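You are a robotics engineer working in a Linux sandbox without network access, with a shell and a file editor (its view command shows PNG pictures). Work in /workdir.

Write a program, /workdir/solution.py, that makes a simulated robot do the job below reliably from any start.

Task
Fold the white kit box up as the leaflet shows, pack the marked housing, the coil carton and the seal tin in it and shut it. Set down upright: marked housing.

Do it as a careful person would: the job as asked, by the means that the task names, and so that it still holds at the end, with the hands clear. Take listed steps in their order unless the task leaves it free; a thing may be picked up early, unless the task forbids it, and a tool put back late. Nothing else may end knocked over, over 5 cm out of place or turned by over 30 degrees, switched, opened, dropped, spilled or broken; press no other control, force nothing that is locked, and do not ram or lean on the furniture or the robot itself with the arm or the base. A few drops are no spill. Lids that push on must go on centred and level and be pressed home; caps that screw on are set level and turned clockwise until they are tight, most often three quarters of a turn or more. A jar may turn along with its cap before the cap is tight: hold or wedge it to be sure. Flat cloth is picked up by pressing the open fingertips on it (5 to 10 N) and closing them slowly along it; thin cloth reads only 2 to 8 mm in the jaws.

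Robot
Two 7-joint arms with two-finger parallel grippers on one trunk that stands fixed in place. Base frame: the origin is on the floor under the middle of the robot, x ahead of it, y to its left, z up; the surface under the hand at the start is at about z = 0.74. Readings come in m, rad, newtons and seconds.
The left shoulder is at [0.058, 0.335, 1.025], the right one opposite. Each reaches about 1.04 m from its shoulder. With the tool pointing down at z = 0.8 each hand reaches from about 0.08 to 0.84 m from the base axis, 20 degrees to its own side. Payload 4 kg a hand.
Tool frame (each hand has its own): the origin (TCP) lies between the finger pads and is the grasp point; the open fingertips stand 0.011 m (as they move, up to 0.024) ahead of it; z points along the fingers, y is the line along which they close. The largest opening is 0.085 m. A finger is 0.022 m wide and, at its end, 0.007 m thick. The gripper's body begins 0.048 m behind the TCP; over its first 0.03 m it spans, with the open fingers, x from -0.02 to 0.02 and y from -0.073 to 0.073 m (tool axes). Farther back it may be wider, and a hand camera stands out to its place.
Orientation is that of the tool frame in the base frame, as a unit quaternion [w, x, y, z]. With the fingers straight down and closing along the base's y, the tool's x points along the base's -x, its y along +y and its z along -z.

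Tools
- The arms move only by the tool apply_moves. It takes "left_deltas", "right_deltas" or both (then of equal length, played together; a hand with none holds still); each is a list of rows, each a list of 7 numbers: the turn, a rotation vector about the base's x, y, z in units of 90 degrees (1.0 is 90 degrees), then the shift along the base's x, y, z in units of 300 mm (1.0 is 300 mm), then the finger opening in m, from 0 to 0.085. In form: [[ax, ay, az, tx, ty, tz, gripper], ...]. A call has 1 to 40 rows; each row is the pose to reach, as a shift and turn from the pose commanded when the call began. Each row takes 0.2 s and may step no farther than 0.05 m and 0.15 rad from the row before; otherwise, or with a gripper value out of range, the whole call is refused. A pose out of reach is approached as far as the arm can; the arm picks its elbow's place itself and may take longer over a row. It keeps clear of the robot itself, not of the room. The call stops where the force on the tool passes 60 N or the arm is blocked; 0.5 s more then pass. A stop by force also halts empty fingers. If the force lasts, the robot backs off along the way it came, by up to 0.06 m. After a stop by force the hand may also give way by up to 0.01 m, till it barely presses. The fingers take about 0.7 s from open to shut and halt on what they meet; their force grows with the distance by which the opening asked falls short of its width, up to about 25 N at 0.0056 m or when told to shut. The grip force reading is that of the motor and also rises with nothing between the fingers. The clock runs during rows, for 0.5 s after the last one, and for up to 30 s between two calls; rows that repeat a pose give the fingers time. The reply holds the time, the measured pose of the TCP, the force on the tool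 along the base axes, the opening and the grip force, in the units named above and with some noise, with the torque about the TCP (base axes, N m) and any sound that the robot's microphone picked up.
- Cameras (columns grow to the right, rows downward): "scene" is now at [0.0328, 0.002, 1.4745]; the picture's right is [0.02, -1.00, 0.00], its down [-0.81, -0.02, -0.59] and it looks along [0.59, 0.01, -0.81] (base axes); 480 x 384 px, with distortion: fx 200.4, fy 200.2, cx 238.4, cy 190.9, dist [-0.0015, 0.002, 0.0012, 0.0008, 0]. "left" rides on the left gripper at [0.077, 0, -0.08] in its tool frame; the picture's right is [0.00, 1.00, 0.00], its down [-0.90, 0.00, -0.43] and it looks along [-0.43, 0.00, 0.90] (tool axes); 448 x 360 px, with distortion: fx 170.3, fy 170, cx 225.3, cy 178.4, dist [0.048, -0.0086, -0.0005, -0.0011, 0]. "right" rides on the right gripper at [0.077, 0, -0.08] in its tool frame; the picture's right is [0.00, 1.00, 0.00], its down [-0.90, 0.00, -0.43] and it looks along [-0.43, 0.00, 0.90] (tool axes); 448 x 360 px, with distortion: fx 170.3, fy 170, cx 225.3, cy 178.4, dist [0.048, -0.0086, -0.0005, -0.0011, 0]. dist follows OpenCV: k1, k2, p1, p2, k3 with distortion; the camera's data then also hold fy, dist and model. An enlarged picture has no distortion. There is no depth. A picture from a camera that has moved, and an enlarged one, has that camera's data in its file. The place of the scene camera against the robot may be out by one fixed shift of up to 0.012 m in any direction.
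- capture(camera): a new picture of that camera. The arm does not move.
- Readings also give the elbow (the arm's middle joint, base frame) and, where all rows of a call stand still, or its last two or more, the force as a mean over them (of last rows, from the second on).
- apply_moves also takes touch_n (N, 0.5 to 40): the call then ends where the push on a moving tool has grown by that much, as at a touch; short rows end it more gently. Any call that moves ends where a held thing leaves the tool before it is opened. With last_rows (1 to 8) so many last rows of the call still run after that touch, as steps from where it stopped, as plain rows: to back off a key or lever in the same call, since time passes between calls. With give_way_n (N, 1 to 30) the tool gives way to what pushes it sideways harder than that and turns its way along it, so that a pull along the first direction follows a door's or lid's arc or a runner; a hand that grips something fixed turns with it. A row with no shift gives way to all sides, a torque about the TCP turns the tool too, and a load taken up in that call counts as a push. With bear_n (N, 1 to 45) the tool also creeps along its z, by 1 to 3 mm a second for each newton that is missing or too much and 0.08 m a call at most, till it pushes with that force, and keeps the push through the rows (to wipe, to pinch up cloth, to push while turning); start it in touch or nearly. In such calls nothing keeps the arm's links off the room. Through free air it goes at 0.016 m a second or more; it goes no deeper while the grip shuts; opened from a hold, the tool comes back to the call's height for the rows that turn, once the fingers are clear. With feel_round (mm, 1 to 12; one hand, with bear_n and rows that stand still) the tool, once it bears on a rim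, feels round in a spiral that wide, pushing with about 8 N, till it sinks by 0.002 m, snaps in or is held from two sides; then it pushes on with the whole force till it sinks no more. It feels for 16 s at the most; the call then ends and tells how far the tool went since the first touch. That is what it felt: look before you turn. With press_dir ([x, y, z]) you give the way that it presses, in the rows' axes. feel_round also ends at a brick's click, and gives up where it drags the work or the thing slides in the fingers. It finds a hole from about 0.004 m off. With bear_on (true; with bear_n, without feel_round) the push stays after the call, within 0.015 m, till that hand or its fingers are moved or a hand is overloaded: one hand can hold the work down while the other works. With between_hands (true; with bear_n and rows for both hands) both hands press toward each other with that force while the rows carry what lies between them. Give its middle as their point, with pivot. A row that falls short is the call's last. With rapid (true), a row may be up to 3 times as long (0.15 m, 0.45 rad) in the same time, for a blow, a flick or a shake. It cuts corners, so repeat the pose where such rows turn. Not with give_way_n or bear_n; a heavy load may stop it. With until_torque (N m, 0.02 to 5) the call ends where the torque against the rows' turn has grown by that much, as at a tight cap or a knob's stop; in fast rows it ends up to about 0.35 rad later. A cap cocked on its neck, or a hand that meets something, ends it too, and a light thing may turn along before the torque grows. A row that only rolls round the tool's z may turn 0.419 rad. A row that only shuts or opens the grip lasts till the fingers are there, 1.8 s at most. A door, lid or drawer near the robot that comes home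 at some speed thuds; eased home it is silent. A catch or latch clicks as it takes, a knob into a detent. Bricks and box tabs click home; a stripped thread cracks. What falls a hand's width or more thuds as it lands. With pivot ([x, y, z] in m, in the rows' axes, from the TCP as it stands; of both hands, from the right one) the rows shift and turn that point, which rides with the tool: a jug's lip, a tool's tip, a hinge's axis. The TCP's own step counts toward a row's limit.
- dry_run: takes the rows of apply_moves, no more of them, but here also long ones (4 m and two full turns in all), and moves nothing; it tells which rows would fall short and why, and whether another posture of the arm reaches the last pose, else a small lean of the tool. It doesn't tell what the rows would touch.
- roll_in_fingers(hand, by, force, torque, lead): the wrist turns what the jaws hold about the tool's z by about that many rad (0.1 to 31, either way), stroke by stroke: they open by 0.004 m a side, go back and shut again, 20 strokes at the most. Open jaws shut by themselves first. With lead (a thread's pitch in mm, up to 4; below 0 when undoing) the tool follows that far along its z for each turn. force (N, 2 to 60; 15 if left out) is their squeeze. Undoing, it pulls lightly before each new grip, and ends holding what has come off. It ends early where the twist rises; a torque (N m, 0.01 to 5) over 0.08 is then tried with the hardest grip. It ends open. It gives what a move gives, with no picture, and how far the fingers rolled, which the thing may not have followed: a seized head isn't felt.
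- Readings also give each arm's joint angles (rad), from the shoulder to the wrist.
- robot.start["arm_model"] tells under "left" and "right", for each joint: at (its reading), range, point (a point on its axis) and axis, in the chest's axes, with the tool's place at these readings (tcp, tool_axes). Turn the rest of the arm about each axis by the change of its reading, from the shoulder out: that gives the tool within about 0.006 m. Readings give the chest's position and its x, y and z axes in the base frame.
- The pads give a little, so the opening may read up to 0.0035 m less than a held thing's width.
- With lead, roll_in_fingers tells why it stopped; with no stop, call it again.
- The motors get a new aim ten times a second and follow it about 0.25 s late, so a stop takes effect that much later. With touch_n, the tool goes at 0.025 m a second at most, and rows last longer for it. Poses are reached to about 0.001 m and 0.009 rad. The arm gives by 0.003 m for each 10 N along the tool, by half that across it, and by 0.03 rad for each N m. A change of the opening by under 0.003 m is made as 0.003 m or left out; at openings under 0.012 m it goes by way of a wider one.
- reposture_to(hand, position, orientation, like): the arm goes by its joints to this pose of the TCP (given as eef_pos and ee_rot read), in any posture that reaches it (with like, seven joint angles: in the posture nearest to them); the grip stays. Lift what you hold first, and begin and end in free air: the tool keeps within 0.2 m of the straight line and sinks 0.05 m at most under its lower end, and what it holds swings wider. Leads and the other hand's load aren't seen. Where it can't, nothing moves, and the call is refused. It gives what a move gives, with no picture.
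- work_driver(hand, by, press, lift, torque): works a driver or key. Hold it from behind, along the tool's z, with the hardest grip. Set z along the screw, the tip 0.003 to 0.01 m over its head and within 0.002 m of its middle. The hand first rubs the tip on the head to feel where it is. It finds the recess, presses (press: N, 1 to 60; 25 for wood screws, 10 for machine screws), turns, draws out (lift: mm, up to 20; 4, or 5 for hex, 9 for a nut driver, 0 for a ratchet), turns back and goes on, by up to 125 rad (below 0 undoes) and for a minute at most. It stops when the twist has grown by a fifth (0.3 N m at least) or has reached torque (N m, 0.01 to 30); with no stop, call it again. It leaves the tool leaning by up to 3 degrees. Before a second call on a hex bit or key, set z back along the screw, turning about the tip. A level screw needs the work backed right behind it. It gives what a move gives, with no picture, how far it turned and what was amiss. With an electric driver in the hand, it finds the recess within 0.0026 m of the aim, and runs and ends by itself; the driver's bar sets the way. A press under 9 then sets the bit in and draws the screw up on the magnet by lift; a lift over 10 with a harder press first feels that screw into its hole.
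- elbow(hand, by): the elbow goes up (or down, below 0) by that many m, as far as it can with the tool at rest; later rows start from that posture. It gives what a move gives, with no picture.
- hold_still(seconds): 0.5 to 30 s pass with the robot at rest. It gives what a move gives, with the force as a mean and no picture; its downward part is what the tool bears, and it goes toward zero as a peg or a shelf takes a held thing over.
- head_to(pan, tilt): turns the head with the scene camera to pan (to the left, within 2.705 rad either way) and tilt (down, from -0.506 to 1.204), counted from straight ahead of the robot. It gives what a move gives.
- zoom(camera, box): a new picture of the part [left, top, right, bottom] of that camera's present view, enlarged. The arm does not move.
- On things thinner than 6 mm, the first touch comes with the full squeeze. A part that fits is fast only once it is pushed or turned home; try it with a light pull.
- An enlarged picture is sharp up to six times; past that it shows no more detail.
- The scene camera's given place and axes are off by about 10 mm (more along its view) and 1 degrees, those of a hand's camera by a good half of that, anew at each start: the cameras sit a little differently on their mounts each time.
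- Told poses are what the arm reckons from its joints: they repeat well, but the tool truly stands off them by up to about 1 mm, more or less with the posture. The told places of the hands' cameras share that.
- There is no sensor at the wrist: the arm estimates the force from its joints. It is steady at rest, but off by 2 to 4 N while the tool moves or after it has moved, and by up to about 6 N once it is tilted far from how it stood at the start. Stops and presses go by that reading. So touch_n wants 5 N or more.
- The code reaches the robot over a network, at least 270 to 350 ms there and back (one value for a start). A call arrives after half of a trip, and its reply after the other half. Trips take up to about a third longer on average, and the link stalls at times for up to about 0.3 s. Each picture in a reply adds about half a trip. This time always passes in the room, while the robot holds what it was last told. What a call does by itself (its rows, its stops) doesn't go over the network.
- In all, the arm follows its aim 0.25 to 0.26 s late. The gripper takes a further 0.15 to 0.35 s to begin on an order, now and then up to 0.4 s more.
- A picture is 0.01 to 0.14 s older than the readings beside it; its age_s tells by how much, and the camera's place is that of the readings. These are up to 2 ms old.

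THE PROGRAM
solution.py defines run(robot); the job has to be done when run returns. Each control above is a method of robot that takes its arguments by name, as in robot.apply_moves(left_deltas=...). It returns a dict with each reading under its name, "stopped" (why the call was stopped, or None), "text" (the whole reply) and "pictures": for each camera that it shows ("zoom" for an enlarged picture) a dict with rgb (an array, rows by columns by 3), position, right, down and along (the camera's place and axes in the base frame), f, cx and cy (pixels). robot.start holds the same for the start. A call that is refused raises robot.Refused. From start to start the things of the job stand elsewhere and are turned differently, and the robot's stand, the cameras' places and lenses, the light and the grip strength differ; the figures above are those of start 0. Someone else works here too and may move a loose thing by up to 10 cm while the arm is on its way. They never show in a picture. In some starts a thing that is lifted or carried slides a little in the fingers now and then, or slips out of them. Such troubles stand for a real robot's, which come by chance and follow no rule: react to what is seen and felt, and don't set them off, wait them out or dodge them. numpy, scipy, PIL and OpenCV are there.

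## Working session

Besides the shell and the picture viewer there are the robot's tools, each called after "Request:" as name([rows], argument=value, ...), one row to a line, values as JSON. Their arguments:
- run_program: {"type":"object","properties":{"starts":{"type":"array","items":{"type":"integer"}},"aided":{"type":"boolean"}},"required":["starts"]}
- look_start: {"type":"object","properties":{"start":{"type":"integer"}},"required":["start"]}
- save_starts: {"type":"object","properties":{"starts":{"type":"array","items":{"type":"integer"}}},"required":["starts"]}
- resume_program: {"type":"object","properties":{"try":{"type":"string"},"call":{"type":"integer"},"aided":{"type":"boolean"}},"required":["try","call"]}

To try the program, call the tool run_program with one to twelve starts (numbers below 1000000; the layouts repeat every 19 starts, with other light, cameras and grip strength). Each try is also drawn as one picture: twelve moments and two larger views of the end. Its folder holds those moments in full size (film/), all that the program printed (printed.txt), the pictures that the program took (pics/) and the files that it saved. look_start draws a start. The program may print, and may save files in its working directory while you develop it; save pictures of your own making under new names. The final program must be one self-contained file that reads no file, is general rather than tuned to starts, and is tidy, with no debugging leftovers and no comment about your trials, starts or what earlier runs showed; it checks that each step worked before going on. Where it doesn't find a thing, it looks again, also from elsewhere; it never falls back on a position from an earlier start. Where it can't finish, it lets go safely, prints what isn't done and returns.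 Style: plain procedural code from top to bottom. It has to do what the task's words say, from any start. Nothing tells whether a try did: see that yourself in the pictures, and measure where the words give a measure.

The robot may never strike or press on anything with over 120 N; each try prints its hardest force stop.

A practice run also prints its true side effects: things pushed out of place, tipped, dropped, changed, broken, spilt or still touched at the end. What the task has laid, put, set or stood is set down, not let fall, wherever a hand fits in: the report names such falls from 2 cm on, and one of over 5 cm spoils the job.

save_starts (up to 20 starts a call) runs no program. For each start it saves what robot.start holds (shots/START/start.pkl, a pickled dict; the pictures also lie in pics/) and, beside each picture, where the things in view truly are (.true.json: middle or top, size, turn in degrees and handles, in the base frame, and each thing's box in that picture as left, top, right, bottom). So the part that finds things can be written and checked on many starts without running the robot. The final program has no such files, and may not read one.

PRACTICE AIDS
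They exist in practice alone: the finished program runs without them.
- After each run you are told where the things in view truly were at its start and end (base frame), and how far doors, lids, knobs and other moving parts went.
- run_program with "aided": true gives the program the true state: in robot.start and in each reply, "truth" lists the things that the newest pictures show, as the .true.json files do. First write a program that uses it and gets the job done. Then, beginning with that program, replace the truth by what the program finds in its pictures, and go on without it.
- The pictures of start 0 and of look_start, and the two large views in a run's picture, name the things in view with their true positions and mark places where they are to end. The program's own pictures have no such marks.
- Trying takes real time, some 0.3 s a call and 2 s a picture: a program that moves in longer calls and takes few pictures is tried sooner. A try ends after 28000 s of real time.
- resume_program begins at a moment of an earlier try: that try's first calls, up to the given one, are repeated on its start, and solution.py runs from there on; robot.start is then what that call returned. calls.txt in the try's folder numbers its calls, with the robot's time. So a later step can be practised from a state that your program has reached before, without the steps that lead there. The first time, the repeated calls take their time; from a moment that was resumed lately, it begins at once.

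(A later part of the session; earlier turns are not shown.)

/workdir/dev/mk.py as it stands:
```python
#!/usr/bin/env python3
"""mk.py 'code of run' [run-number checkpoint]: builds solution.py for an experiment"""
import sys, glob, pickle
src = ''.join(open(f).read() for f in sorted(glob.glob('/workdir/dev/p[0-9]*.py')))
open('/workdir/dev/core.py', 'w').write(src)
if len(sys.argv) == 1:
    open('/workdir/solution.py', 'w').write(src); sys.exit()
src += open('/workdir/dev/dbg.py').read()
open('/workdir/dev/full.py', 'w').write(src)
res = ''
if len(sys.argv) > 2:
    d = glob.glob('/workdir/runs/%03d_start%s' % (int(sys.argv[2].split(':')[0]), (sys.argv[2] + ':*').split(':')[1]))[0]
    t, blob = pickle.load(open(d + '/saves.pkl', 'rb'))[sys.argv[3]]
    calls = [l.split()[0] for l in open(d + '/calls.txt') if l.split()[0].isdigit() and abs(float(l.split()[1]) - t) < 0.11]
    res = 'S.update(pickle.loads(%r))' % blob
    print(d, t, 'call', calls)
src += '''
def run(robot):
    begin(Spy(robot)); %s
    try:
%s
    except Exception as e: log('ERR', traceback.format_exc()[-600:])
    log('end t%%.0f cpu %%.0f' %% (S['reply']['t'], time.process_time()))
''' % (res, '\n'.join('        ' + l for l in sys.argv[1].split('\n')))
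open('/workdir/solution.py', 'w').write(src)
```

```bash
cd /workdir; ls; ls dev; wc -l dev/p*.py dev/dbg.py dev/mk.py; cat dev/p1_motion.py
```

```text
dev
geo.py
pics
runs
shots
solution.py
start0
core.py
dbg.py
e1.py
e2.py
e3.py
e4.py
e5.py
e6.py
full.py
k1.py
last.sh
layout.py
lib.py
mk.py
p1_motion.py
p2_vision.py
p3_layout.py
p4_fold.py
p6_lid.py
p9_run.py
rect.py
steps.py
steps2.py
steps2_lidok.py
t1.py
t2.py
top.py
vw.py
w1.py
w2.py
w3.py
w4.py
w5.py
w6.py
w7.py
w8.py
  201 dev/p1_motion.py
  352 dev/p2_vision.py
  104 dev/p3_layout.py
  213 dev/p4_fold.py
   76 dev/p6_lid.py
   10 dev/p9_run.py
   72 dev/dbg.py
   25 dev/mk.py
 1053 total
"""Folds the white kit box up as its leaflet shows, packs it and shuts it.

Lengths are in mm, angles in degrees and forces in N. The box frame has its origin on the table
under the middle of the box's floor, y toward the lid and z up.
"""
import re

import cv2
import numpy as np
from scipy.optimize import least_squares
from scipy.spatial.transform import Rotation as Rot

HANDS = ('left', 'right')
SIDE = {'left': 1, 'right': -1}
PARK = {'left': (400, 450, 1000), 'right': (400, -380, 1000)}
POSTURE = {'left': (-1.2, 0.38, -1.15, 1.79, 0.37, 1.21, 2.39), 'right': (-1.09, 0.36, -1.24, 1.84, 0.37, 1.2, 2.18)}
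SHOULDER = {'left': (58, 335, 1025), 'right': (58, -335, 1025)}
WRIST = 310  # behind the TCP
CARD = 3.0
ITEMS = {'marked housing': (60, 28, 28), 'coil carton': (50, 36, 30), 'seal tin': (48, 48, 21)}
LABEL_RADIUS = 21.0  # of the tin's green label

# What is known so far: the robot, its last reply, the hands' aims, the box's place and its folds.
S = {}


class Snag(Exception):
    """A step did not go as it should."""


# ---------------------------------------------------------------- poses

def vec(*values):
    return np.array(values, float)


def cs(angle):
    return np.cos(np.radians(angle)), np.sin(np.radians(angle))


def wrap(angle):
    return (angle + 180) % 360 - 180


def about_z(angle):
    return Rot.from_euler('z', angle, degrees=True)


def to_base(points, place=None):
    x, y, yaw = S['place'] if place is None else place
    return about_z(yaw).apply(points) + (x, y, S['table'])


def to_box(points):
    x, y, yaw = S['place']
    return about_z(-yaw).apply(np.asarray(points) - (x, y, S['table']))


def reach_of_tips(gap):
    """How far the fingertips stand ahead of the TCP."""
    return np.sqrt(57.5 ** 2 - (gap / 2 - 5.5) ** 2) - 34.3


def down(yaw=0, lean=0, toward=0):
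    """The tool pointing down, turned by yaw, its body leaning toward a direction in the plane."""
    c, s = cs(toward)
    return Rot.from_rotvec(lean * vec(-s, c, 0), degrees=True) * about_z(yaw) * Rot.from_euler('y', 180, degrees=True)


def base_pose(point, turn, gap=0, offset=(0, 0, 0)):
    """The pose that brings a point of the tool (offset from between the fingertips) to a point of the base frame.

    The hand leans forward where its wrist would come nearer to a shoulder than the elbow allows.
    """
    while True:
        tcp = np.asarray(point) - turn.apply(vec(*offset) + (0, 0, reach_of_tips(gap)))
        if min(np.linalg.norm(tcp - turn.apply([0, 0, WRIST]) - SHOULDER[hand]) for hand in HANDS) > 256:
            return tcp, turn, gap
        turn = Rot.from_euler('y', 0.5, degrees=True) * turn


def pose(point, turn, gap=0, offset=(0, 0, 0)):
    """The same with point and turn given in the box frame."""
    return base_pose(to_base(vec(*point)), about_z(S['place'][2]) * turn, gap, offset)


def shifted(hand, by):
    """The hand's present aim, shifted along the box's axes."""
    point, turn, gap = S[hand]
    return point + about_z(S['place'][2]).apply(vec(*by)), turn, gap


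def measured(hand):
    reply = S['reply']
    w, x, y, z = reply[hand + '_ee_rot']
    gap = float(np.clip(1000 * reply[hand + '_gripper_width'], 0, 85))
    return 1000 * vec(*reply[hand + '_eef_pos']), Rot.from_quat([x, y, z, w]), gap


def tips(hand):
    """Where the middle between the fingertips is, in the base frame."""
    point, turn, gap = measured(hand)
    return point + turn.apply([0, 0, reach_of_tips(gap)])


def bearing(hand):
    """The upward force on the hand."""
    return S['reply'][hand + '_wrist_force'][2]


# ---------------------------------------------------------------- moving

def cut_into_rows(paths, step):
    """Equally long lists of poses for the hands, no two neighbours farther apart than a row may go."""
    rows = {hand: [S[hand]] for hand in paths}
    for i in range(max(map(len, paths.values()))):
        legs = {hand: (rows[hand][-1], path[min(i, len(path) - 1)]) for hand, path in paths.items()}
        count = max(max(np.linalg.norm(b[0] - a[0]) / step, (b[1] * a[1].inv()).magnitude() / 0.13) for a, b in legs.values())
        count = max(1, int(np.ceil(count - 1e-6)))
        for hand, (a, b) in legs.items():
            turn = (b[1] * a[1].inv()).as_rotvec()
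            for share in np.arange(1, count + 1) / count:
                rows[hand].append((a[0] + share * (b[0] - a[0]), Rot.from_rotvec(share * turn) * a[1], b[2]))
    return {hand: rows[hand][1:] for hand in rows}


def as_deltas(hand, rows):
    start, start_turn, _ = S[hand]
    return [np.r_[(turn * start_turn.inv()).as_rotvec() / (np.pi / 2), (point - start) / 300, gap / 1000].tolist()
            for point, turn, gap in rows]


def move(step=35, touch=None, roughly=False, **paths):
    """Takes one hand or both through a pose or a list of poses. With touch, tells whether it ended at a touch."""
    rows = cut_into_rows({hand: path if isinstance(path, list) else [path] for hand, path in paths.items()}, step)
    options = {'touch_n': touch} if touch else {}
    while any(rows.values()):
        count = sum(np.cumprod([all((rows[hand][i][1] * S[hand][1].inv()).magnitude() < 2.8 for hand in rows)
                                for i in range(min(40, max(map(len, rows.values()))))]))
        deltas = {hand + '_deltas': as_deltas(hand, rows[hand][:count]) for hand in rows}
        reply = S['reply'] = S['robot'].apply_moves(**deltas, **options)
        S['heard'] += str(reply.get('heard', ''))
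        stop = reply['stopped'] or ''
        short = [hand for hand in rows if hand + ' hand out of reach' in reply['text']]
        if not stop and not short:
            for hand in rows:
                S[hand], rows[hand] = rows[hand][count - 1], rows[hand][count:]
            continue
        aims = {hand: S[hand] for hand in HANDS}
        for hand in HANDS if stop else rows:
            S[hand] = (*measured(hand)[:2], aims[hand][2])
        if 'held thing left' in stop:
            # Card that slides off a finger ends a call too, and both hands' aims are then set anew.
            done = int(re.search(r'row (\d+)', stop).group(1)) - 1
            rows = cut_into_rows({hand: rows[hand][done:] if hand in rows else [aims[hand]] for hand in HANDS}, step)
        elif touch and 'as was asked' in stop:
            return True
        elif roughly and not stop:
            return False
        else:
            raise Snag(stop or 'the %s hand does not reach' % short[0])
    return False


def wait(seconds):
    S['reply'] = S['robot'].hold_still(seconds=seconds)


def raised(hand, height):
    """The hand's present aim, moved straight up until its fingertips are at least that high over the table."""
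    point, turn, gap = S[hand]
    now = (point + turn.apply([0, 0, reach_of_tips(gap)]))[2] - S['table']
    return point + (0, 0, max(0, height - now)), turn, gap


def way_back(hand, goal, height):
    """The way straight up and on to a goal pose, turning the way round that takes the wrist off its stop."""
    lifted = raised(hand, height)
    wound = np.degrees(2.0 - S['reply'][hand + '_joint angles'][6])
    if wound < 120:
        return [lifted, goal]
    return [lifted, ((lifted[0] + goal[0]) / 2, about_z(-SIDE[hand] * wound / 2) * lifted[1], goal[2]), goal]


def park(hands=HANDS):
    """Takes hands up and out of the head's view of the table."""
    move(**{hand: way_back(hand, (vec(*PARK[hand]), down(40 * SIDE[hand]), 85), 110) for hand in hands})


def get_ready():
    """Parks the arms in a posture that leaves the wrists room to turn, and turns the head to the table."""
    move(roughly=True, **{hand: (vec(*PARK[hand]), down(40 * SIDE[hand]), 85) for hand in HANDS})
    for hand in HANDS:
        if np.abs(vec(*S['reply'][hand + '_joint angles']) - POSTURE[hand]).max() > 1.2:
            S[hand] = vec(*PARK[hand]), down(40 * SIDE[hand]), 85
            x, y, z, w = S[hand][1].as_quat()
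            S['reply'] = S['robot'].reposture_to(hand=hand, position=(S[hand][0] / 1000).tolist(),
                                                 orientation=[w, x, y, z], like=list(POSTURE[hand]))
    S['robot'].head_to(pan=0.12, tilt=1.03)
    S['head'] = camera_of(S['robot'].capture(camera='scene')['pictures']['scene'], 'scene')
```

```bash
cd /workdir; cat dev/p2_vision.py
```

```text
# ---------------------------------------------------------------- the box's shape

def box_panels():
    """Each panel's parent, a point on its crease, the way it points away from that, and its outline on the flat blank."""
    def mirrored(*half):
        return list(half) + [(-x, y) for x, y in reversed(half)]

    panels = {
        'floor': (None, (0, 0), (0, 1), mirrored((81.5, -61.5), (81.5, 61.5))),
        'front wall': ('floor', (0, -61.5), (0, -1), mirrored((81.5, -61.5), (81.5, -104.5))),
        'wall top': ('front wall', (0, -104.5), (0, -1), mirrored((78.3, -104.5), (78.3, -111.3))),
        'inner wall': ('wall top', (0, -111.3), (0, -1), mirrored(
            (77.5, -111.3), (74.5, -151), (61, -151), (60, -153.5), (28, -153.5), (27, -151))),
        'back wall': ('floor', (0, 61.5), (0, 1), mirrored((80.7, 61.5), (80.7, 104.6))),
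        'lid': ('back wall', (0, 104.6), (0, 1), mirrored((77.3, 104.6), (77.3, 217.8))),
        'flap': ('lid', (0, 217.8), (0, 1), mirrored((71.5, 217.8), (60.5, 251.8))),
    }
    for sx in (-1, 1):
        def sided(*points):
            return [(sx * x, y) for x, y in points]

        panels['side', sx] = ('floor', (sx * 81.5, 0), (sx, 0), sided((81.5, -58.3), (123.3, -58.3), (123.3, 58.3), (81.5, 58.3)))
        panels['wing', sx] = ('lid', (sx * 77.3, 0), (sx, 0), sided(
            (77.3, 110), (88, 116), (98, 125), (106, 136), (111.3, 148), (111.3, 197), (77.3, 210)))
        for sy, end in ((-1, 112.3), (1, 107.7)):
            panels['ear', sx, sy] = (('side', sx), (0, sy * 58.3), (0, sy), sided(
                (83.7, sy * 58.3), (122, sy * 58.3), (122, sy * (end - 19.3)), (112, sy * end), (83.7, sy * end)))
    return panels


def cut_edges(name):
    """For each edge of a panel: is it bare cut card (dark), and not a crease (white)?"""
    outline = np.array(PANELS[name][3])
    middles = (outline + np.roll(outline, -1, 0)) / 2
    creases = [(at, way) for other, (parent, at, way, _) in PANELS.items() if parent and name in (other, parent)]
    return np.all([np.abs((middles - at) @ way) > 0.1 for at, way in creases], 0)


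PANELS = box_panels()
BLANK_MIDDLE = (0, 50)
CUT = {name: cut_edges(name) for name in PANELS}


def folded(folds):
    """The under and upper face of each panel in the box frame, for the given fold angles."""
    frames, faces = {None: (np.eye(3), np.zeros(3))}, {}
    for name, (parent, at, way, outline) in PANELS.items():
        turn, shift = frames[parent]
        if folds.get(name):
            fold = cv2.Rodrigues(np.radians(folds[name]) * vec(way[1], -way[0], 0))[0]
            crease = vec(*at, CARD / 2)
            turn, shift = turn @ fold, shift + turn @ (crease - fold @ crease)
        frames[name] = turn, shift
        under = np.array(outline) @ turn[:, :2].T + shift
        faces[name] = under, under + CARD * turn[:, 2]
    return faces


# ---------------------------------------------------------------- pictures

def camera_of(picture, name):
    return {'name': name, 'rgb': picture['rgb'], 'at': 1000 * vec(*picture['position']), 'f': picture['f'],
            'axes': np.array([picture['right'], picture['down'], picture['along']], float),
            'centre': vec(picture['cx'], picture['cy'])}


def project(view, points, error=None):
    """Pixels of base-frame points, allowing for the camera's error: a shift, a turn and a change of focal length in per cent."""
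    error = S['error'][view['name']] if error is None else error
    seen = (np.asarray(points) - view['at']) @ view['axes'].T - error[:3]
    seen = seen @ cv2.Rodrigues(np.radians(error[3:6]))[0]
    return view['f'] * (1 + error[6] / 100) * seen[..., :2] / np.maximum(seen[..., 2:], 20) + view['centre']


def ramp(values, low, high):
    return np.clip((values - low) / (high - low), 0, 1)


def colours(image):
    """The colours of the white card and of the table in a picture that shows both."""
    pixels = image[::3, ::3].reshape(-1, 3)
    warmth = pixels[:, 0] / (pixels[:, 2] + 10)
    wood = np.median(pixels[warmth >= np.percentile(warmth, 80)], 0)
    bright = pixels[pixels.min(1) >= min(1.9 * wood[2], np.percentile(pixels.min(1), 98))]
    return np.median(bright[bright[:, 1] >= np.median(bright[:, 1])], 0), wood


def whiteness(image, wood, enough):
    """1 on white card, which is paler than the table by enough; 0 on the table, on cut edges and on coloured things."""
    grey = wood.min() / wood.max()
    pale = (image.min(2) / image.max(2) - grey) / (1 - grey)
    return (ramp(pale, 0.3, enough) * ramp(image.min(2), 0.8 * wood.min(), 1.2 * wood.min())).astype(np.float32)


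def clear_of_robot(view):
    """1 where neither arm stands in the picture."""
    def corners(x, y, z):
        return np.array([(i, j, k) for i in x for j in y for k in z], float)

    clear = np.ones(view['rgb'].shape[:2], np.uint8)
    for hand in HANDS:
        point, turn, gap = measured(hand)
        parts = [np.r_[corners((-16, 16), (side * (gap / 2 - 4), side * (gap / 2 + 16)), [reach_of_tips(gap) + 4]),
                       corners((-22, 22), (0, side * (gap / 4 + 56)), [-45, -80])] for side in (-1, 1)]
        if hand != view['name']:
            parts += [corners((-44, 44), (-46, 46), (-55, -160)), corners((0, 102), (-22, 22), (-62, -112)),
                      corners((0, 92), (-54, 54), (-140, -200)), corners((-50, 50), (-50, 50), (-140, -360))]
        parts = [point + turn.apply(part) for part in parts]
        if hand != view['name']:
            cube = corners(*[(-52, 52)] * 3)
            parts.append(np.r_[cube + point + turn.apply([0, 0, -310]), cube + 1000 * vec(*S['reply'][hand + '_elbow'])])
        for part in parts:
            if ((part - view['at']) @ view['axes'][2]).min() > 0:
                cv2.fillConvexPoly(clear, cv2.convexHull(project(view, part).astype(np.int32)), 0)
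    return clear.astype(np.float32)


def worked_up(view, shows_card):
    """A view with the maps that the searches need; its image is balanced so that the white card reads 1."""
    image = cv2.GaussianBlur(view['rgb'].astype(np.float32), (0, 0), 0.6) + 1
    if shows_card:
        S['colours'][view['name']] = colours(image)
    card, wood = S['colours'][view['name']]
    # The head also sees walls in shade; the hands see the table's sheen.
    white = whiteness(image / card, wood / card, 0.6 if view['name'] == 'scene' else 0.85)
    return {**view, 'image': image / card, 'wood': wood / card, 'white': white, 'clear': clear_of_robot(view)}


def take(name, frame, shows_card=True):
    reply = S['robot'].zoom(camera=name, box=[int(edge) for edge in frame])
    return worked_up(camera_of(reply['pictures']['zoom'], name), shows_card)


def head_view(points):
    """The head's picture of a group of base-frame points."""
    size = vec(*S['head']['rgb'].shape[1::-1])
    pixels = project(S['head'], points)
    half = size * np.clip((np.ptp(pixels, axis=0) / size).max(), 1 / 6, 1) / 2
    middle = np.clip((pixels.min(0) + pixels.max(0)) / 2, half, size - half)
    return take('scene', np.r_[middle - half, middle + half])


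# ---------------------------------------------------------------- finding the box

def drawn(view, place, folds, error=None):
    """The whiteness that the box would have in a view."""
    height, width = view['white'].shape
    canvas = np.zeros((2 * height, 2 * width), np.uint8)
    c, s = cs(place[2])
    turn, shift = np.array([[c, s, 0], [-s, c, 0], [0, 0, 1]]), vec(place[0], place[1], S['table'])
    eye = (view['at'] - shift) @ turn.T
    faces = folded(folds)
    for name in sorted(faces, key=lambda n: (faces[n][0][:, 2].max() > 8, -np.linalg.norm(faces[n][0].mean(0) - eye))):
        under, upper = faces[name]
        far, near = (under, upper) if (eye - under[0]) @ (upper[0] - under[0]) > 0 else (upper, under)
        far, near = np.round(32 * project(view, np.array([far, near]) @ turn + shift, error) + 8).astype(np.int32)
        for i, cut in enumerate(CUT[name]):
            j = (i + 1) % len(near)
            cv2.fillConvexPoly(canvas, np.array([near[i], near[j], far[j], far[i]]), 0 if cut else 255, shift=4)
        cv2.fillPoly(canvas, [near], 255, shift=4)
    return cv2.resize(canvas, (width, height), interpolation=cv2.INTER_AREA).astype(np.float32) / 255


def mismatch(view, place, folds, blur, error=None):
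    """The picture less the drawn box, blurred by so many pixels and thinned out to match."""
    difference = cv2.GaussianBlur(view['clear'] * (view['white'] - drawn(view, place, folds, error)), (0, 0), blur)
    return difference[::int(blur), ::int(blur)].ravel()


def adjust(misfit, values, scales, spreads, blurs):
    """Damped least squares, coarse to fine. misfit(values, blur) is made small; spreads tie the values to their start."""
    start, values = vec(*values), vec(*values)
    for blur in blurs:
        steps = np.diag(scales) * np.sqrt(blur)
        slopes = np.array([(misfit(values + step, blur) - misfit(values - step, blur)) / (2 * step.sum()) for step in steps])
        used = np.abs(slopes).max(0) > 0
        slopes = slopes[:, used].astype(float)
        for _ in range(4):
            rest = misfit(values, blur)[used]
            weighted = slopes / (1 + (rest / 0.3) ** 2)
            tie = 0.3 / np.square(spreads)
            values -= np.linalg.solve(weighted @ slopes.T + np.diag(tie), weighted @ rest + tie * (values - start))
    return values


def agreement(view, place, folds):
    """How well the drawn box's edges show in the picture (1 at best), and the share of them that is in clear view."""
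    def edges(image):
        return cv2.GaussianBlur(image, (0, 0), 1.5) - cv2.GaussianBlur(image, (0, 0), 4)

    expected = edges(drawn(view, place, folds))
    clear = cv2.erode(view['clear'], np.ones((7, 7)))
    in_view = (clear * expected ** 2).sum() + 1e-6
    return (clear * expected * edges(view['white'])).sum() / in_view, in_view / ((expected ** 2).sum() + 1e-6)


GRID = np.stack(np.mgrid[60:940:4, -440:700:4], -1).astype(float)


def from_above(view, image, height=0):
    """An image of a view, laid out on GRID at a height over the table."""
    pixels = project(view, np.dstack([GRID, np.full(GRID.shape[:2], S['table'] + height)])).astype(np.float32)
    return cv2.remap(image, pixels[..., 0], pixels[..., 1], cv2.INTER_LINEAR)


def search_table(view, yaws):
    """The place anywhere on the table where the box fits the picture best."""
    seen = from_above(view, view['clear'] * (2 * view['white'] - 1))
    row, column, half = 95, 140, 75
    best = []
    for yaw in yaws:
        shape = from_above(view, drawn(view, (*GRID[row, column], yaw), S['folds']))
        shape = shape[row - half:row + half + 1, column - half:column + half + 1]
        pattern = 3 * shape - 2 * cv2.dilate(shape, np.ones((13, 13)))
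        score = cv2.filter2D(seen, -1, pattern, borderType=cv2.BORDER_CONSTANT)
        best.append((score.max(), *GRID[np.unravel_index(score.argmax(), score.shape)], yaw))
    return vec(*max(best)[1:])


def fit_box(view, place, folds, free=()):
    """The box's place and the angles of the free folds, fitted to a view."""
    def angles(values):
        return {**folds, **dict(zip(free, values[3:]))}

    values = adjust(lambda v, blur: mismatch(view, v[:3], angles(v), blur), [*place] + [folds[name] for name in free],
                    [0.7, 0.7, 0.4] + [1.5] * len(free), [30, 30, 15] + [6] * len(free), (8, 3, 1.5))
    return values[:3], angles(values)


def table_view():
    return head_view([(x, y, S['table']) for x in (170, 840) for y in (-330, 560)])


def box_view():
    points = np.concatenate([upper for _, upper in folded(S['folds']).values()])
    return head_view(to_base(np.r_[points + (25, 25, 0), points - (25, 25, 0)]))


def find_box(yaws):
    """Looks for the box all over the table and keeps its place."""
    for _ in range(3):
        view = table_view()
        place, _ = fit_box(view, search_table(view, yaws), S['folds'])
        quality, share = agreement(view, place, S['folds'])
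        if quality > 0.55 and share > 0.3:
            S['place'] = place
            return view
        park()
    raise Snag('the box is not to be seen')


def look(*guesses):
    """Fits the box anew in the head's picture. Of the guesses at some folds (the likeliest first) the best is refined."""
    known = S['folds']
    S['folds'] = {**known, **guesses[0]} if guesses else known
    view = box_view()
    place, folds = fit_box(view, S['place'], S['folds'])
    if guesses:
        best = min(guesses, key=lambda guess: np.square(mismatch(view, place, {**known, **guess}, 2)).sum())
        place, folds = fit_box(view, place, {**known, **best}, list(best))
    quality, share = agreement(view, place, folds)
    if quality < 0.55 or share < 0.15:
        raise Snag('the box does not look as it should')
    S['place'], S['folds'] = place, folds


def angle_of(name, likely):
    """Measures a fold."""
    look(*({name: angle} for angle in (likely, *range(0, 130, 10))))
    return S['folds'][name]


def calibrate(stations):
    """Measures how the cameras sit on their mounts, from pictures of the flat blank taken at stations round it."""
    views = []
    middle = to_base(vec(*BLANK_MIDDLE, 0))
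    for hand in stations:
        for x, y, z, yaw in stations[hand]:
            move(**{hand: base_pose(middle + (x, y, z), down(yaw), 85)}, roughly=True)
            views.append(take(hand, (56, 0, 392, 270)))
        park([hand])
    views.append(box_view())
    names = [*stations, 'scene']

    def errors(values):
        return dict(zip(names, values[3:].reshape(-1, 7)))

    def misfit(values, blur):
        return np.concatenate([(0.25 if view['name'] == 'right' else 1) * mismatch(view, values[:3], {}, blur, errors(values)[view['name']])
                               for view in views])

    values = adjust(misfit, np.r_[S['place'], np.zeros(7 * len(names))],
                    [0.7, 0.7, 0.4] + [0.7, 0.7, 1.5, 0.1, 0.1, 0.2, 0.4] * len(names),
                    [100, 100, 10] + [6, 6, 8, 0.6, 0.6, 0.6, 1] * len(stations) + [12, 12, 25, 1.2, 1.2, 1.2, 2], (20, 8, 3, 1.5))
    errors_before = dict(S['error'])
    S['error'].update(errors(values))
    if min(agreement(view, values[:3], {})[0] for view in views) < 0.5:
        S['error'] = errors_before
        raise Snag('the pictures of the blank do not agree')
    S['place'] = values[:3]


# ---------------------------------------------------------------- finding the things to pack

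def item_colour(view, name):
    """1 where a view shows the item's colour."""
    red, green, blue = np.moveaxis(view['image'], 2, 0)
    if name == 'marked housing':
        found = (blue > 1.25 * green) & (red > 1.12 * green) & (blue > 0.1)
    elif name == 'coil carton':
        found = (red > 1.5 * blue * view['wood'][0] / view['wood'][2]) & (red > 1.55 * green) & (green > 1.4 * blue)
    else:
        found = (green > 1.2 * red) & (green > 1.1 * blue)
    return found.astype(np.float32)


def spot(view, name):
    """Roughly where an item stands, or None."""
    seen = from_above(view, view['clear'] * item_colour(view, name), 0.7 * ITEMS[name][2]) > 0.5
    seen = cv2.morphologyEx(seen.astype(np.uint8), cv2.MORPH_CLOSE, np.ones((3, 3)))
    count, labels, stats, _ = cv2.connectedComponentsWithStats(cv2.morphologyEx(seen, cv2.MORPH_OPEN, np.ones((3, 3))))
    blobs = [(stats[i, 4], *GRID[labels == i].mean(0)) for i in range(1, count) if stats[i, 4] > 25 and stats[i, 2:4].max() < 26]
    blobs = [blob for blob in blobs if blob[2] < 480]
    return vec(*max(blobs)[1:]) if blobs else None



def fit_item(view, name, floor=0):
    """An item's place (x, y, yaw), from the outline of its colour in a close view; None unless it is seen whole."""
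    length, width, height = ITEMS[name]
    ways = np.array(cs(np.arange(0, 360, 10)))
    if name == 'seal tin':
        corners = np.c_[LABEL_RADIUS * ways.T, np.full(36, floor + height)]
    else:
        corners = np.array([(x * length / 2, y * width / 2, floor + z) for x in (-1, 1) for y in (-1, 1) for z in (0, height)])
    mask = cv2.morphologyEx(item_colour(view, name).astype(np.uint8), cv2.MORPH_OPEN, np.ones((3, 3)))
    count, labels, stats, _ = cv2.connectedComponentsWithStats(cv2.dilate(mask, np.ones((7, 7))))
    if count < 2 or stats[1:, 4].max() < 300:
        return None
    pixels = np.argwhere(mask * (labels == 1 + stats[1:, 4].argmax()))[:, ::-1]
    ray = np.r_[(pixels.mean(0) - view['centre']) / view['f'], 1] @ view['axes']
    depth = (S['table'] + floor + height - view['at'][2]) / ray[2]
    extents = (pixels @ ways).max(0) + 0.5

    def misfit(place):
        return ((project(view, to_base(corners, place)) @ ways).max(0) - extents) * depth / view['f']

    fits = [least_squares(misfit, (*(view['at'] + depth * ray)[:2], yaw), loss='soft_l1') for yaw in (0, 45, 90, 135)]
    best = min(fits, key=lambda fit: fit.cost)
    D['fit'] = best.fun
    return best.x if np.abs(best.fun).mean() < 1.8 else None
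```

```bash
cd /workdir; cat dev/p3_layout.py dev/p4_fold.py
```

```text
# ---------------------------------------------------------------- laying the blank out

def working_room():
    """Box-frame points that cover the blank and the room round it that the fingers need."""
    zones = ((152, -125, 260), (90, -160, -125), (30, -225, -160))
    return np.array([(x, y, 0) for half, low, high in zones for x in np.linspace(-half, half, half // 10)
                     for y in np.linspace(low, high, (high - low) // 20 + 2)])


def survey(view):
    """The table's near edge, and maps of the distance to the leaflet and to the items."""
    def distances(taken):
        return 4 * cv2.distanceTransform((~taken).astype(np.uint8), cv2.DIST_L2, 5)

    blank = cv2.dilate(from_above(view, drawn(view, S['place'], S['folds'])), np.ones((5, 5))) > 0.2
    white = (from_above(view, view['clear'] * view['white']) > 0.7) & ~blank & (GRID[..., 0] > S['place'][0])
    leaflet = cv2.morphologyEx(white.astype(np.uint8), cv2.MORPH_OPEN, np.ones((5, 5))) > 0
    items = np.zeros_like(leaflet)
    for name, size in ITEMS.items():
        at = spot(view, name)
        if at is not None:
            items |= np.linalg.norm(GRID - at, axis=2) < size[0] / 2 + 3
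    image = from_above(view, view['image'])
    top = cv2.morphologyEx(((image[..., 0] > 1.2 * image[..., 2]) | blank).astype(np.uint8), cv2.MORPH_OPEN, np.ones((9, 9)))
    ahead = np.abs(GRID[0, :, 1] - 170) < 200
    return np.median(GRID[top[:, ahead].argmax(0), 0, 0]) + 8, distances(leaflet), distances(items)


def room_at(distances, points):
    cells = np.clip(np.round((points[..., :2] - GRID[0, 0]) / 4).astype(int), 0, np.array(distances.shape) - 1)
    return distances[cells[..., 0], cells[..., 1]]


def plan_slide(view):
    """Places of the blank along a way to where both hands can work on it, squared up with its lid to the left."""
    edge, to_leaflet, to_items = survey(view)
    zone, outline = working_room(), np.concatenate([under for under, _ in folded({}).values()])

    def awkwardness(goal):
        room = min(room_at(to_items, zone + goal).min(), room_at(to_leaflet, zone + goal).min() - 12)
        stretch = np.linalg.norm((goal - SHOULDER['right'])[:2]) - 695
        return (max(0, 16 - room) ** 2 + 3 * max(0, edge + 145 - goal[0]) + 2 * max(0, stretch)
                + 0.2 * abs(goal[0] - 460) + 0.25 * abs(goal[1] - 140))

    goal = min((vec(x, y, 0) for x in range(320, 561, 5) for y in range(110, 251, 5)), key=awkwardness)
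    yaw, middle = wrap(S['place'][2]), vec(*BLANK_MIDDLE, 0)

    def way(via):
        knots = np.array([(*to_base(middle)[:2], yaw), (*via, yaw), (*via, 0), goal + middle])
        legs = np.concatenate([np.linspace(a, b, 13)[1:] for a, b in zip(knots, knots[1:])])
        c, s = cs(legs[:, 2])
        return legs - np.c_[c * middle[0] - s * middle[1], s * middle[0] + c * middle[1], 0 * c]

    def risk(places):
        turns = Rot.from_euler('z', places[:, 2], degrees=True).as_matrix()
        points = outline @ turns.transpose(0, 2, 1) + places[:, None]
        room = np.minimum(room_at(np.minimum(to_leaflet, to_items), points), points[..., 0] - 125).min(1)
        lengths = np.linalg.norm(np.diff(np.r_[[(*S['place'][:2], yaw)], places], axis=0) * (1, 1, 3), axis=1)
        return (lengths * (1 + (np.maximum(0, 25 - room) / 5) ** 2)).sum()

    return min((way((x, y)) for x in np.arange(edge + 130, 620, 15) for y in range(60, 381, 15)), key=risk)


def slide_blank(places):
    """Takes the blank along a way by the left hand's open fingertips, pressed on a side panel.

    There they stand close to the corners that the panel rests on, so that the blank also turns with them.
    """
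    start = vec(*S['place'][:2], wrap(S['place'][2]))
    places = places[np.abs(places[:, 2] - start[2]) <= 48]
    midway = (start[2] + places[-1, 2]) / 2
    side, hand_yaw = -np.sign(cs(midway)[0]), 180 * (midway < -2)
    if min(np.linalg.norm(to_base(vec(108 * side, 0, 0), place)[:2] - SHOULDER['left'][:2]) for place in [start, *places]) < 250:
        side = -side

    def on_side(place, height):
        return base_pose(to_base(vec(108 * side, 0, height), place), down(place[2] + hand_yaw), 85)

    move(left=[on_side(start, 120), on_side(start, 20)])
    if not move(left=on_side(start, -20), touch=8):
        raise Snag('the table was not felt')
    S['table'] = tips('left')[2] - CARD - 1
    move(left=[on_side(place, -2) for place in [start, *places, places[-1]]] + [on_side(places[-1], 15)], step=18)


def lay_out():
    """Squares the flat blank up in front of the robot and calibrates the cameras on it."""
    park()
    S['place'] = search_table(table_view(), range(-180, 180, 10))
    calibrate({'left': [(-70, 0, 170, 20), (20, 0, 170, 140)]})
    for stroke in range(16):
        places = plan_slide(find_box(range(-180, 180, 10)))
        log('plan', S['place'], places[[11, 35]].ravel(), S['table'])
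        if stroke and np.linalg.norm(places[-1, :2] - S['place'][:2]) < 12 and abs(wrap(S['place'][2])) < 4:
            break
        slide_blank(places)
        park()
    else:
        raise Snag('the blank does not go where it is pushed')
    S['place'][2] = wrap(S['place'][2])
    calibrate({'left': [(-70, 100, 170, 10), (-50, -60, 90, 10), (50, 20, 170, 165)],
               'right': [(-60, -110, 140, -10), (-50, -70, 60, -10), (0, -80, 120, -90), (40, -110, 120, -170)]})



# ---------------------------------------------------------------- folding

def fold(name):
    return S['folds'].get(name, 0)


def front(wall, top, inner):
    return {'front wall': wall, 'wall top': top, 'inner wall': inner}


def aside(hand):
    """The way up and out of the head's view of the box."""
    where = (0, 300, 110) if hand == 'left' else (0, -230, 100)
    return way_back(hand, pose(where, down(10 * SIDE[hand]), S[hand][2]), 75)


def press(hand, x, y, turn, force=29, height=CARD):
    """Brings the shut fingers down on the box and leaves them pushing."""
    def at(z):
        return pose((x, y, height + z), turn)

    move(**{hand: [raised(hand, 75), at(80 - height / 2), at(30), at(6)]})
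    free = bearing(hand)
    move(**{hand: [at(1), at(-3), at(-7), at(-7)]})
    push = bearing(hand) - free
    if push < 4:
        raise Snag('the %s hand does not feel the box' % hand)
    stiffness = np.clip(push / max(to_box(tips(hand))[2] - height + 7, 1), 1.1, 3.5)
    move(step=5, **{hand: [at(-7 - np.clip((force - push) / stiffness, -5, 17))] * 2})
    look()
    state('press f0 %.0f k %.1f' % (free, stiffness))


def break_crease(finger, width, outward, lean, low):
    """Lifts a flat panel off the table: a left fingertip presses against its free edge and carries it up by friction."""
    def arc(angle):
        return finger(width * cs(angle)[0] - 12, low + width * cs(angle)[1], lean)

    held = S['right']
    move(left=[raised('left', 75), finger(width + 7, 80, lean), finger(width + 7, 12, lean)])
    move(step=6, left=[finger(width + 6, low, lean)] * 2)
    move(step=4, left=[arc(0)] * 2, right=shifted('right', 6.6 * vec(*cs(outward), 0))); state('push')
    move(step=6, left=[arc(angle) for angle in np.linspace(5, 43, 8)]); state('arc')
    move(step=10, left=[finger(width + 7, width * cs(43)[1] - 3, lean), finger(width + 7, 4, lean)], right=held)


def raise_panel(name, finger, width, outward, most, dwell, enough, leans, low=-2):
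    """Folds a panel over by its outer face, holds it there so that the crease takes a set, and lets it come back.

    leans are the hand's for lifting the panel off the table, at the start of the fold and at its end.
    """
    def arc(angle):
        c, s = cs(angle)
        return finger((width - 9.5) * c + 1.5 * s, 1.5 + (width - 9.5) * s - 1.5 * c, np.interp(angle, (45, 95), leans[1:]))

    if fold(name) < 10:
        break_crease(finger, width, outward, leans[0], low)
        angle_of(name, 15)
    else:
        move(left=[raised('left', 75), finger(width + 7, 80, leans[1]), finger(width + 7, 4, leans[1])])
    move(step=12, left=[finger(width, 3, leans[1])] + [arc(angle) for angle in np.linspace(15, most, 12)]); state('over')
    wait(dwell)
    move(step=20, left=[arc(angle) for angle in np.linspace(most, 0.47 * most, 5)[1:]])
    move(left=aside('left'))
    if angle_of(name, 0.58 * most) < enough:
        raise Snag('a panel of the box does not stay up')


def edge_of_fingers(crease, sx, y):
    """Poses for the shut fingers' narrow side, so far out from a crease along y and so high.

    A lean is outward; below 0 it is away from the other hand instead.
    """
    def finger(out, z, lean):
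        turn = down(0, lean, 90 - 90 * sx) if lean > 0 else down(0, -lean, 90)
        return pose((sx * (crease + out), y, z), turn, 0, (11 * sx, 0, 0))
    return finger


def outer_finger(x, crease, sy, gap):
    """Poses for the pad of the open hand's outer finger, so far out from a crease along x and so high."""
    def finger(out, z, lean):
        return pose((x, crease + sy * out, z), down(0, lean, 90 * sy), gap, (0, sy * gap / 2, 0))
    return finger


def raise_sides():
    press('right', 0, -42, down(0, 35, -90))
    for sx in (-1, 1):
        if fold(('side', sx)) < 72:
            raise_panel(('side', sx), edge_of_fingers(81.5, sx, 25), 41.8, 90 - 90 * sx, 142, 7, 72, (0, 8, 0))


def turn_ear(hand, sx, sy):
    """The shut fingers sweep an ear round its upright crease."""
    def at(angle, z=10):
        c, s = cs(angle)
        point = vec(sx * 84, sy * 58.3) + 36 * vec(-sx * s, sy * c) + (1.5 + 11 * abs(c) + 8 * abs(s)) * vec(sx * c, sy * s)
        return pose((*point, z), down(0, 12, 90 * sy))

    if fold(('ear', sx, sy)) > 72:
        return
    move(**{hand: [raised(hand, 75), at(-25, 80), at(-25)]})
    move(step=15, **{hand: [at(angle) for angle in np.linspace(0, 155, 11)]}); state('ear over')
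    wait(3)
    move(step=25, **{hand: [at(angle) for angle in np.linspace(155, 75, 4)[1:]] + [at(75, 75)]})
    move(**{hand: aside(hand)})
    if angle_of(('ear', sx, sy), 88) < 72:
        raise Snag('an ear does not stay in')


def turn_back_ears_in():
    if bearing('right') < 15:
        press('right', 0, -42, down(0, 35, -90))
    for sx in (1, -1):
        turn_ear('left', sx, 1)
    move(right=aside('right'))


def turn_front_ears_in():
    press('left', 0, 42, down(0, 35, 90))
    for sx in (1, -1):
        turn_ear('right', sx, -1)


def raise_front():
    """Curls the front's last panel up by its free edge, then lifts the front wall by it."""
    finger, width = outer_finger(0, -61.5, -1, 60), 89.5

    def arc(angle):
        return finger(width * cs(angle)[0] - 10, width * cs(angle)[1], 12)

    if bearing('left') < 15:
        press('left', 0, 42, down(0, 35, 90))
    if fold('inner wall') < 20:
        held = S['left']
        move(right=[raised('right', 75), finger(width + 9, 70, 12), finger(width + 9, 12, 12)])
        move(step=6, right=[finger(width + 7, 0, 12)] * 2)
        move(step=4, right=[arc(0)] * 2, left=shifted('left', (0, -5.5, 0))); state('front push')
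        move(step=6, right=[arc(angle) for angle in range(3, 19, 3)]
             + [finger(*at) for at in ((68, 33, 14), (60, 37, 16), (50, 40, 18), (44, 40, 20))]); state('front curl')
        move(step=20, right=[finger(70, 35, 25), finger(110, 25, 35)], left=held)
        look(front(1, 8, 38), front(0, 4, 20), front(0, 0, 0))
        if fold('wall top') + fold('inner wall') < 24:
            raise Snag('the front does not come off the table')
    move(right=[raised('right', 40), finger(110, 25, 35)])
    move(step=20, right=finger(80, 7, 40))
    move(step=8, right=[finger(56, 7, 40)] + [finger(52 * cs(angle)[0] + 1, 52 * cs(angle)[1], 40 - angle / 9)
                                              for angle in (12, 20, 28, 36, 44, 52, 60, 70, 80, 90)]); state('front up')
    wait(2)
    move(step=20, right=[finger(20, 50, 30), finger(50, 48, 30), finger(110, 52, 35), finger(150, 35, 38)])
    look(front(30, 4, 28), front(15, 4, 28), front(1, 8, 38))
    if fold('front wall') < 15:
        raise Snag('the front wall does not stay up')


def roll_over():
    """The right hand's fingers roll the front over the ears and pinch it shut; the left hand presses its tabs home."""
    def inner(x, out, z, gap):
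        return pose((x, -61.5 - out, z), down(0, 38, -90), gap, (0, gap / 2, 0))

    def outer(out, z, lean, gap):
        return pose((-45, -61.5 - out, z), down(0, lean, -90), gap, (0, -gap / 2, 0))

    def pinch(z, gap=0):
        return pose((-45, -58.1, z), down(), gap)

    def on_top(z):
        return pose((52, -58, z), down(0, 40, 90))

    if bearing('left') < 15:
        press('left', 0, 42, down(0, 35, 90))
    move(right=[raised('right', 50), inner(0, 100, 75, 60), inner(0, 96, 48, 60)])
    move(step=8, right=[inner(0, out, z, 60) for out, z in ((60, 50), (40, 56), (20, 60), (5, 61), (-10, 61))]); state('roll')
    move(right=[inner(0, -10, 61, gap) for gap in (55, 50, 45, 42)])
    move(step=10, right=inner(-45, -10, 61, 42)); state('narrow')
    move(step=5, right=outer(2, 36, 38, 42)); state('upright')
    for z, lean, gap in ((33, 25, 40), (29, 12, 36), (24, 0, 31), (17, 0, 23), (12, 0, 16), (9, 0, 9)):
        move(step=5, right=[outer(1.5, z, lean, S['right'][2])] + [outer(1.5, z, lean, gap)] * 2); state('down %d' % z)
    S['heard'] = ''
    move(right=[pinch(9)] * 4); state('pinch')
    if measured('right')[2] < 13 and to_box(tips('right'))[2] < 21:
        move(right=[pinch(z) for z in (4, 4, 4, -2, -2, -2, -8, -8, -8)]); state('drag')
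        move(left=[raised('left', 40), pose((50, 20, 75), down(0, 40, 90)), on_top(68), on_top(52)])
        for z in range(44, 15, -6):
            move(step=4, left=[on_top(z)] * 2); state('top %d' % z)
            if bearing('left') > (28 if S['heard'].count('click') > 1 else 42):
                break
    move(right=[pinch(8)] * 2 + [pinch(8, 30)] * 4)
    move(step=15, right=pinch(75, 30)); state('open')
    move(right=aside('right'))
    move(left=aside('left'))
    S['folds'].update({name: 89 for name in PANELS if name[0] == 'side' or name[0] == 'ear' and name[2] < 0})
    look(front(90, 85, 95), front(70, 45, 95), front(52, 30, 70), front(45, 10, 45), front(30, 4, 28))
    if fold('front wall') < 80:
        S['folds'].update({name: 78 for name in PANELS if name[0] == 'side'})
        raise Snag('the tabs do not click home')
    S['folds'].update(front(90, 85, 95))


def raise_wings():
    press('right', 0, 126, down(0, 35, -90))
    for sx in (-1, 1):
        if fold(('wing', sx)) < 91:
            raise_panel(('wing', sx), edge_of_fingers(77.3, sx, 182), 34, 90 - 90 * sx, 168, 6, 91, (0, 8, -10), -1 - sx)


def raise_flap():
    press('right', -25, 158, down(0, 35, -90))
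    raise_panel('flap', outer_finger(20, 217.8, 1, 24), 34, 90, 108, 3, 45, (12, 22, 22), 0)
    move(right=aside('right'))
```

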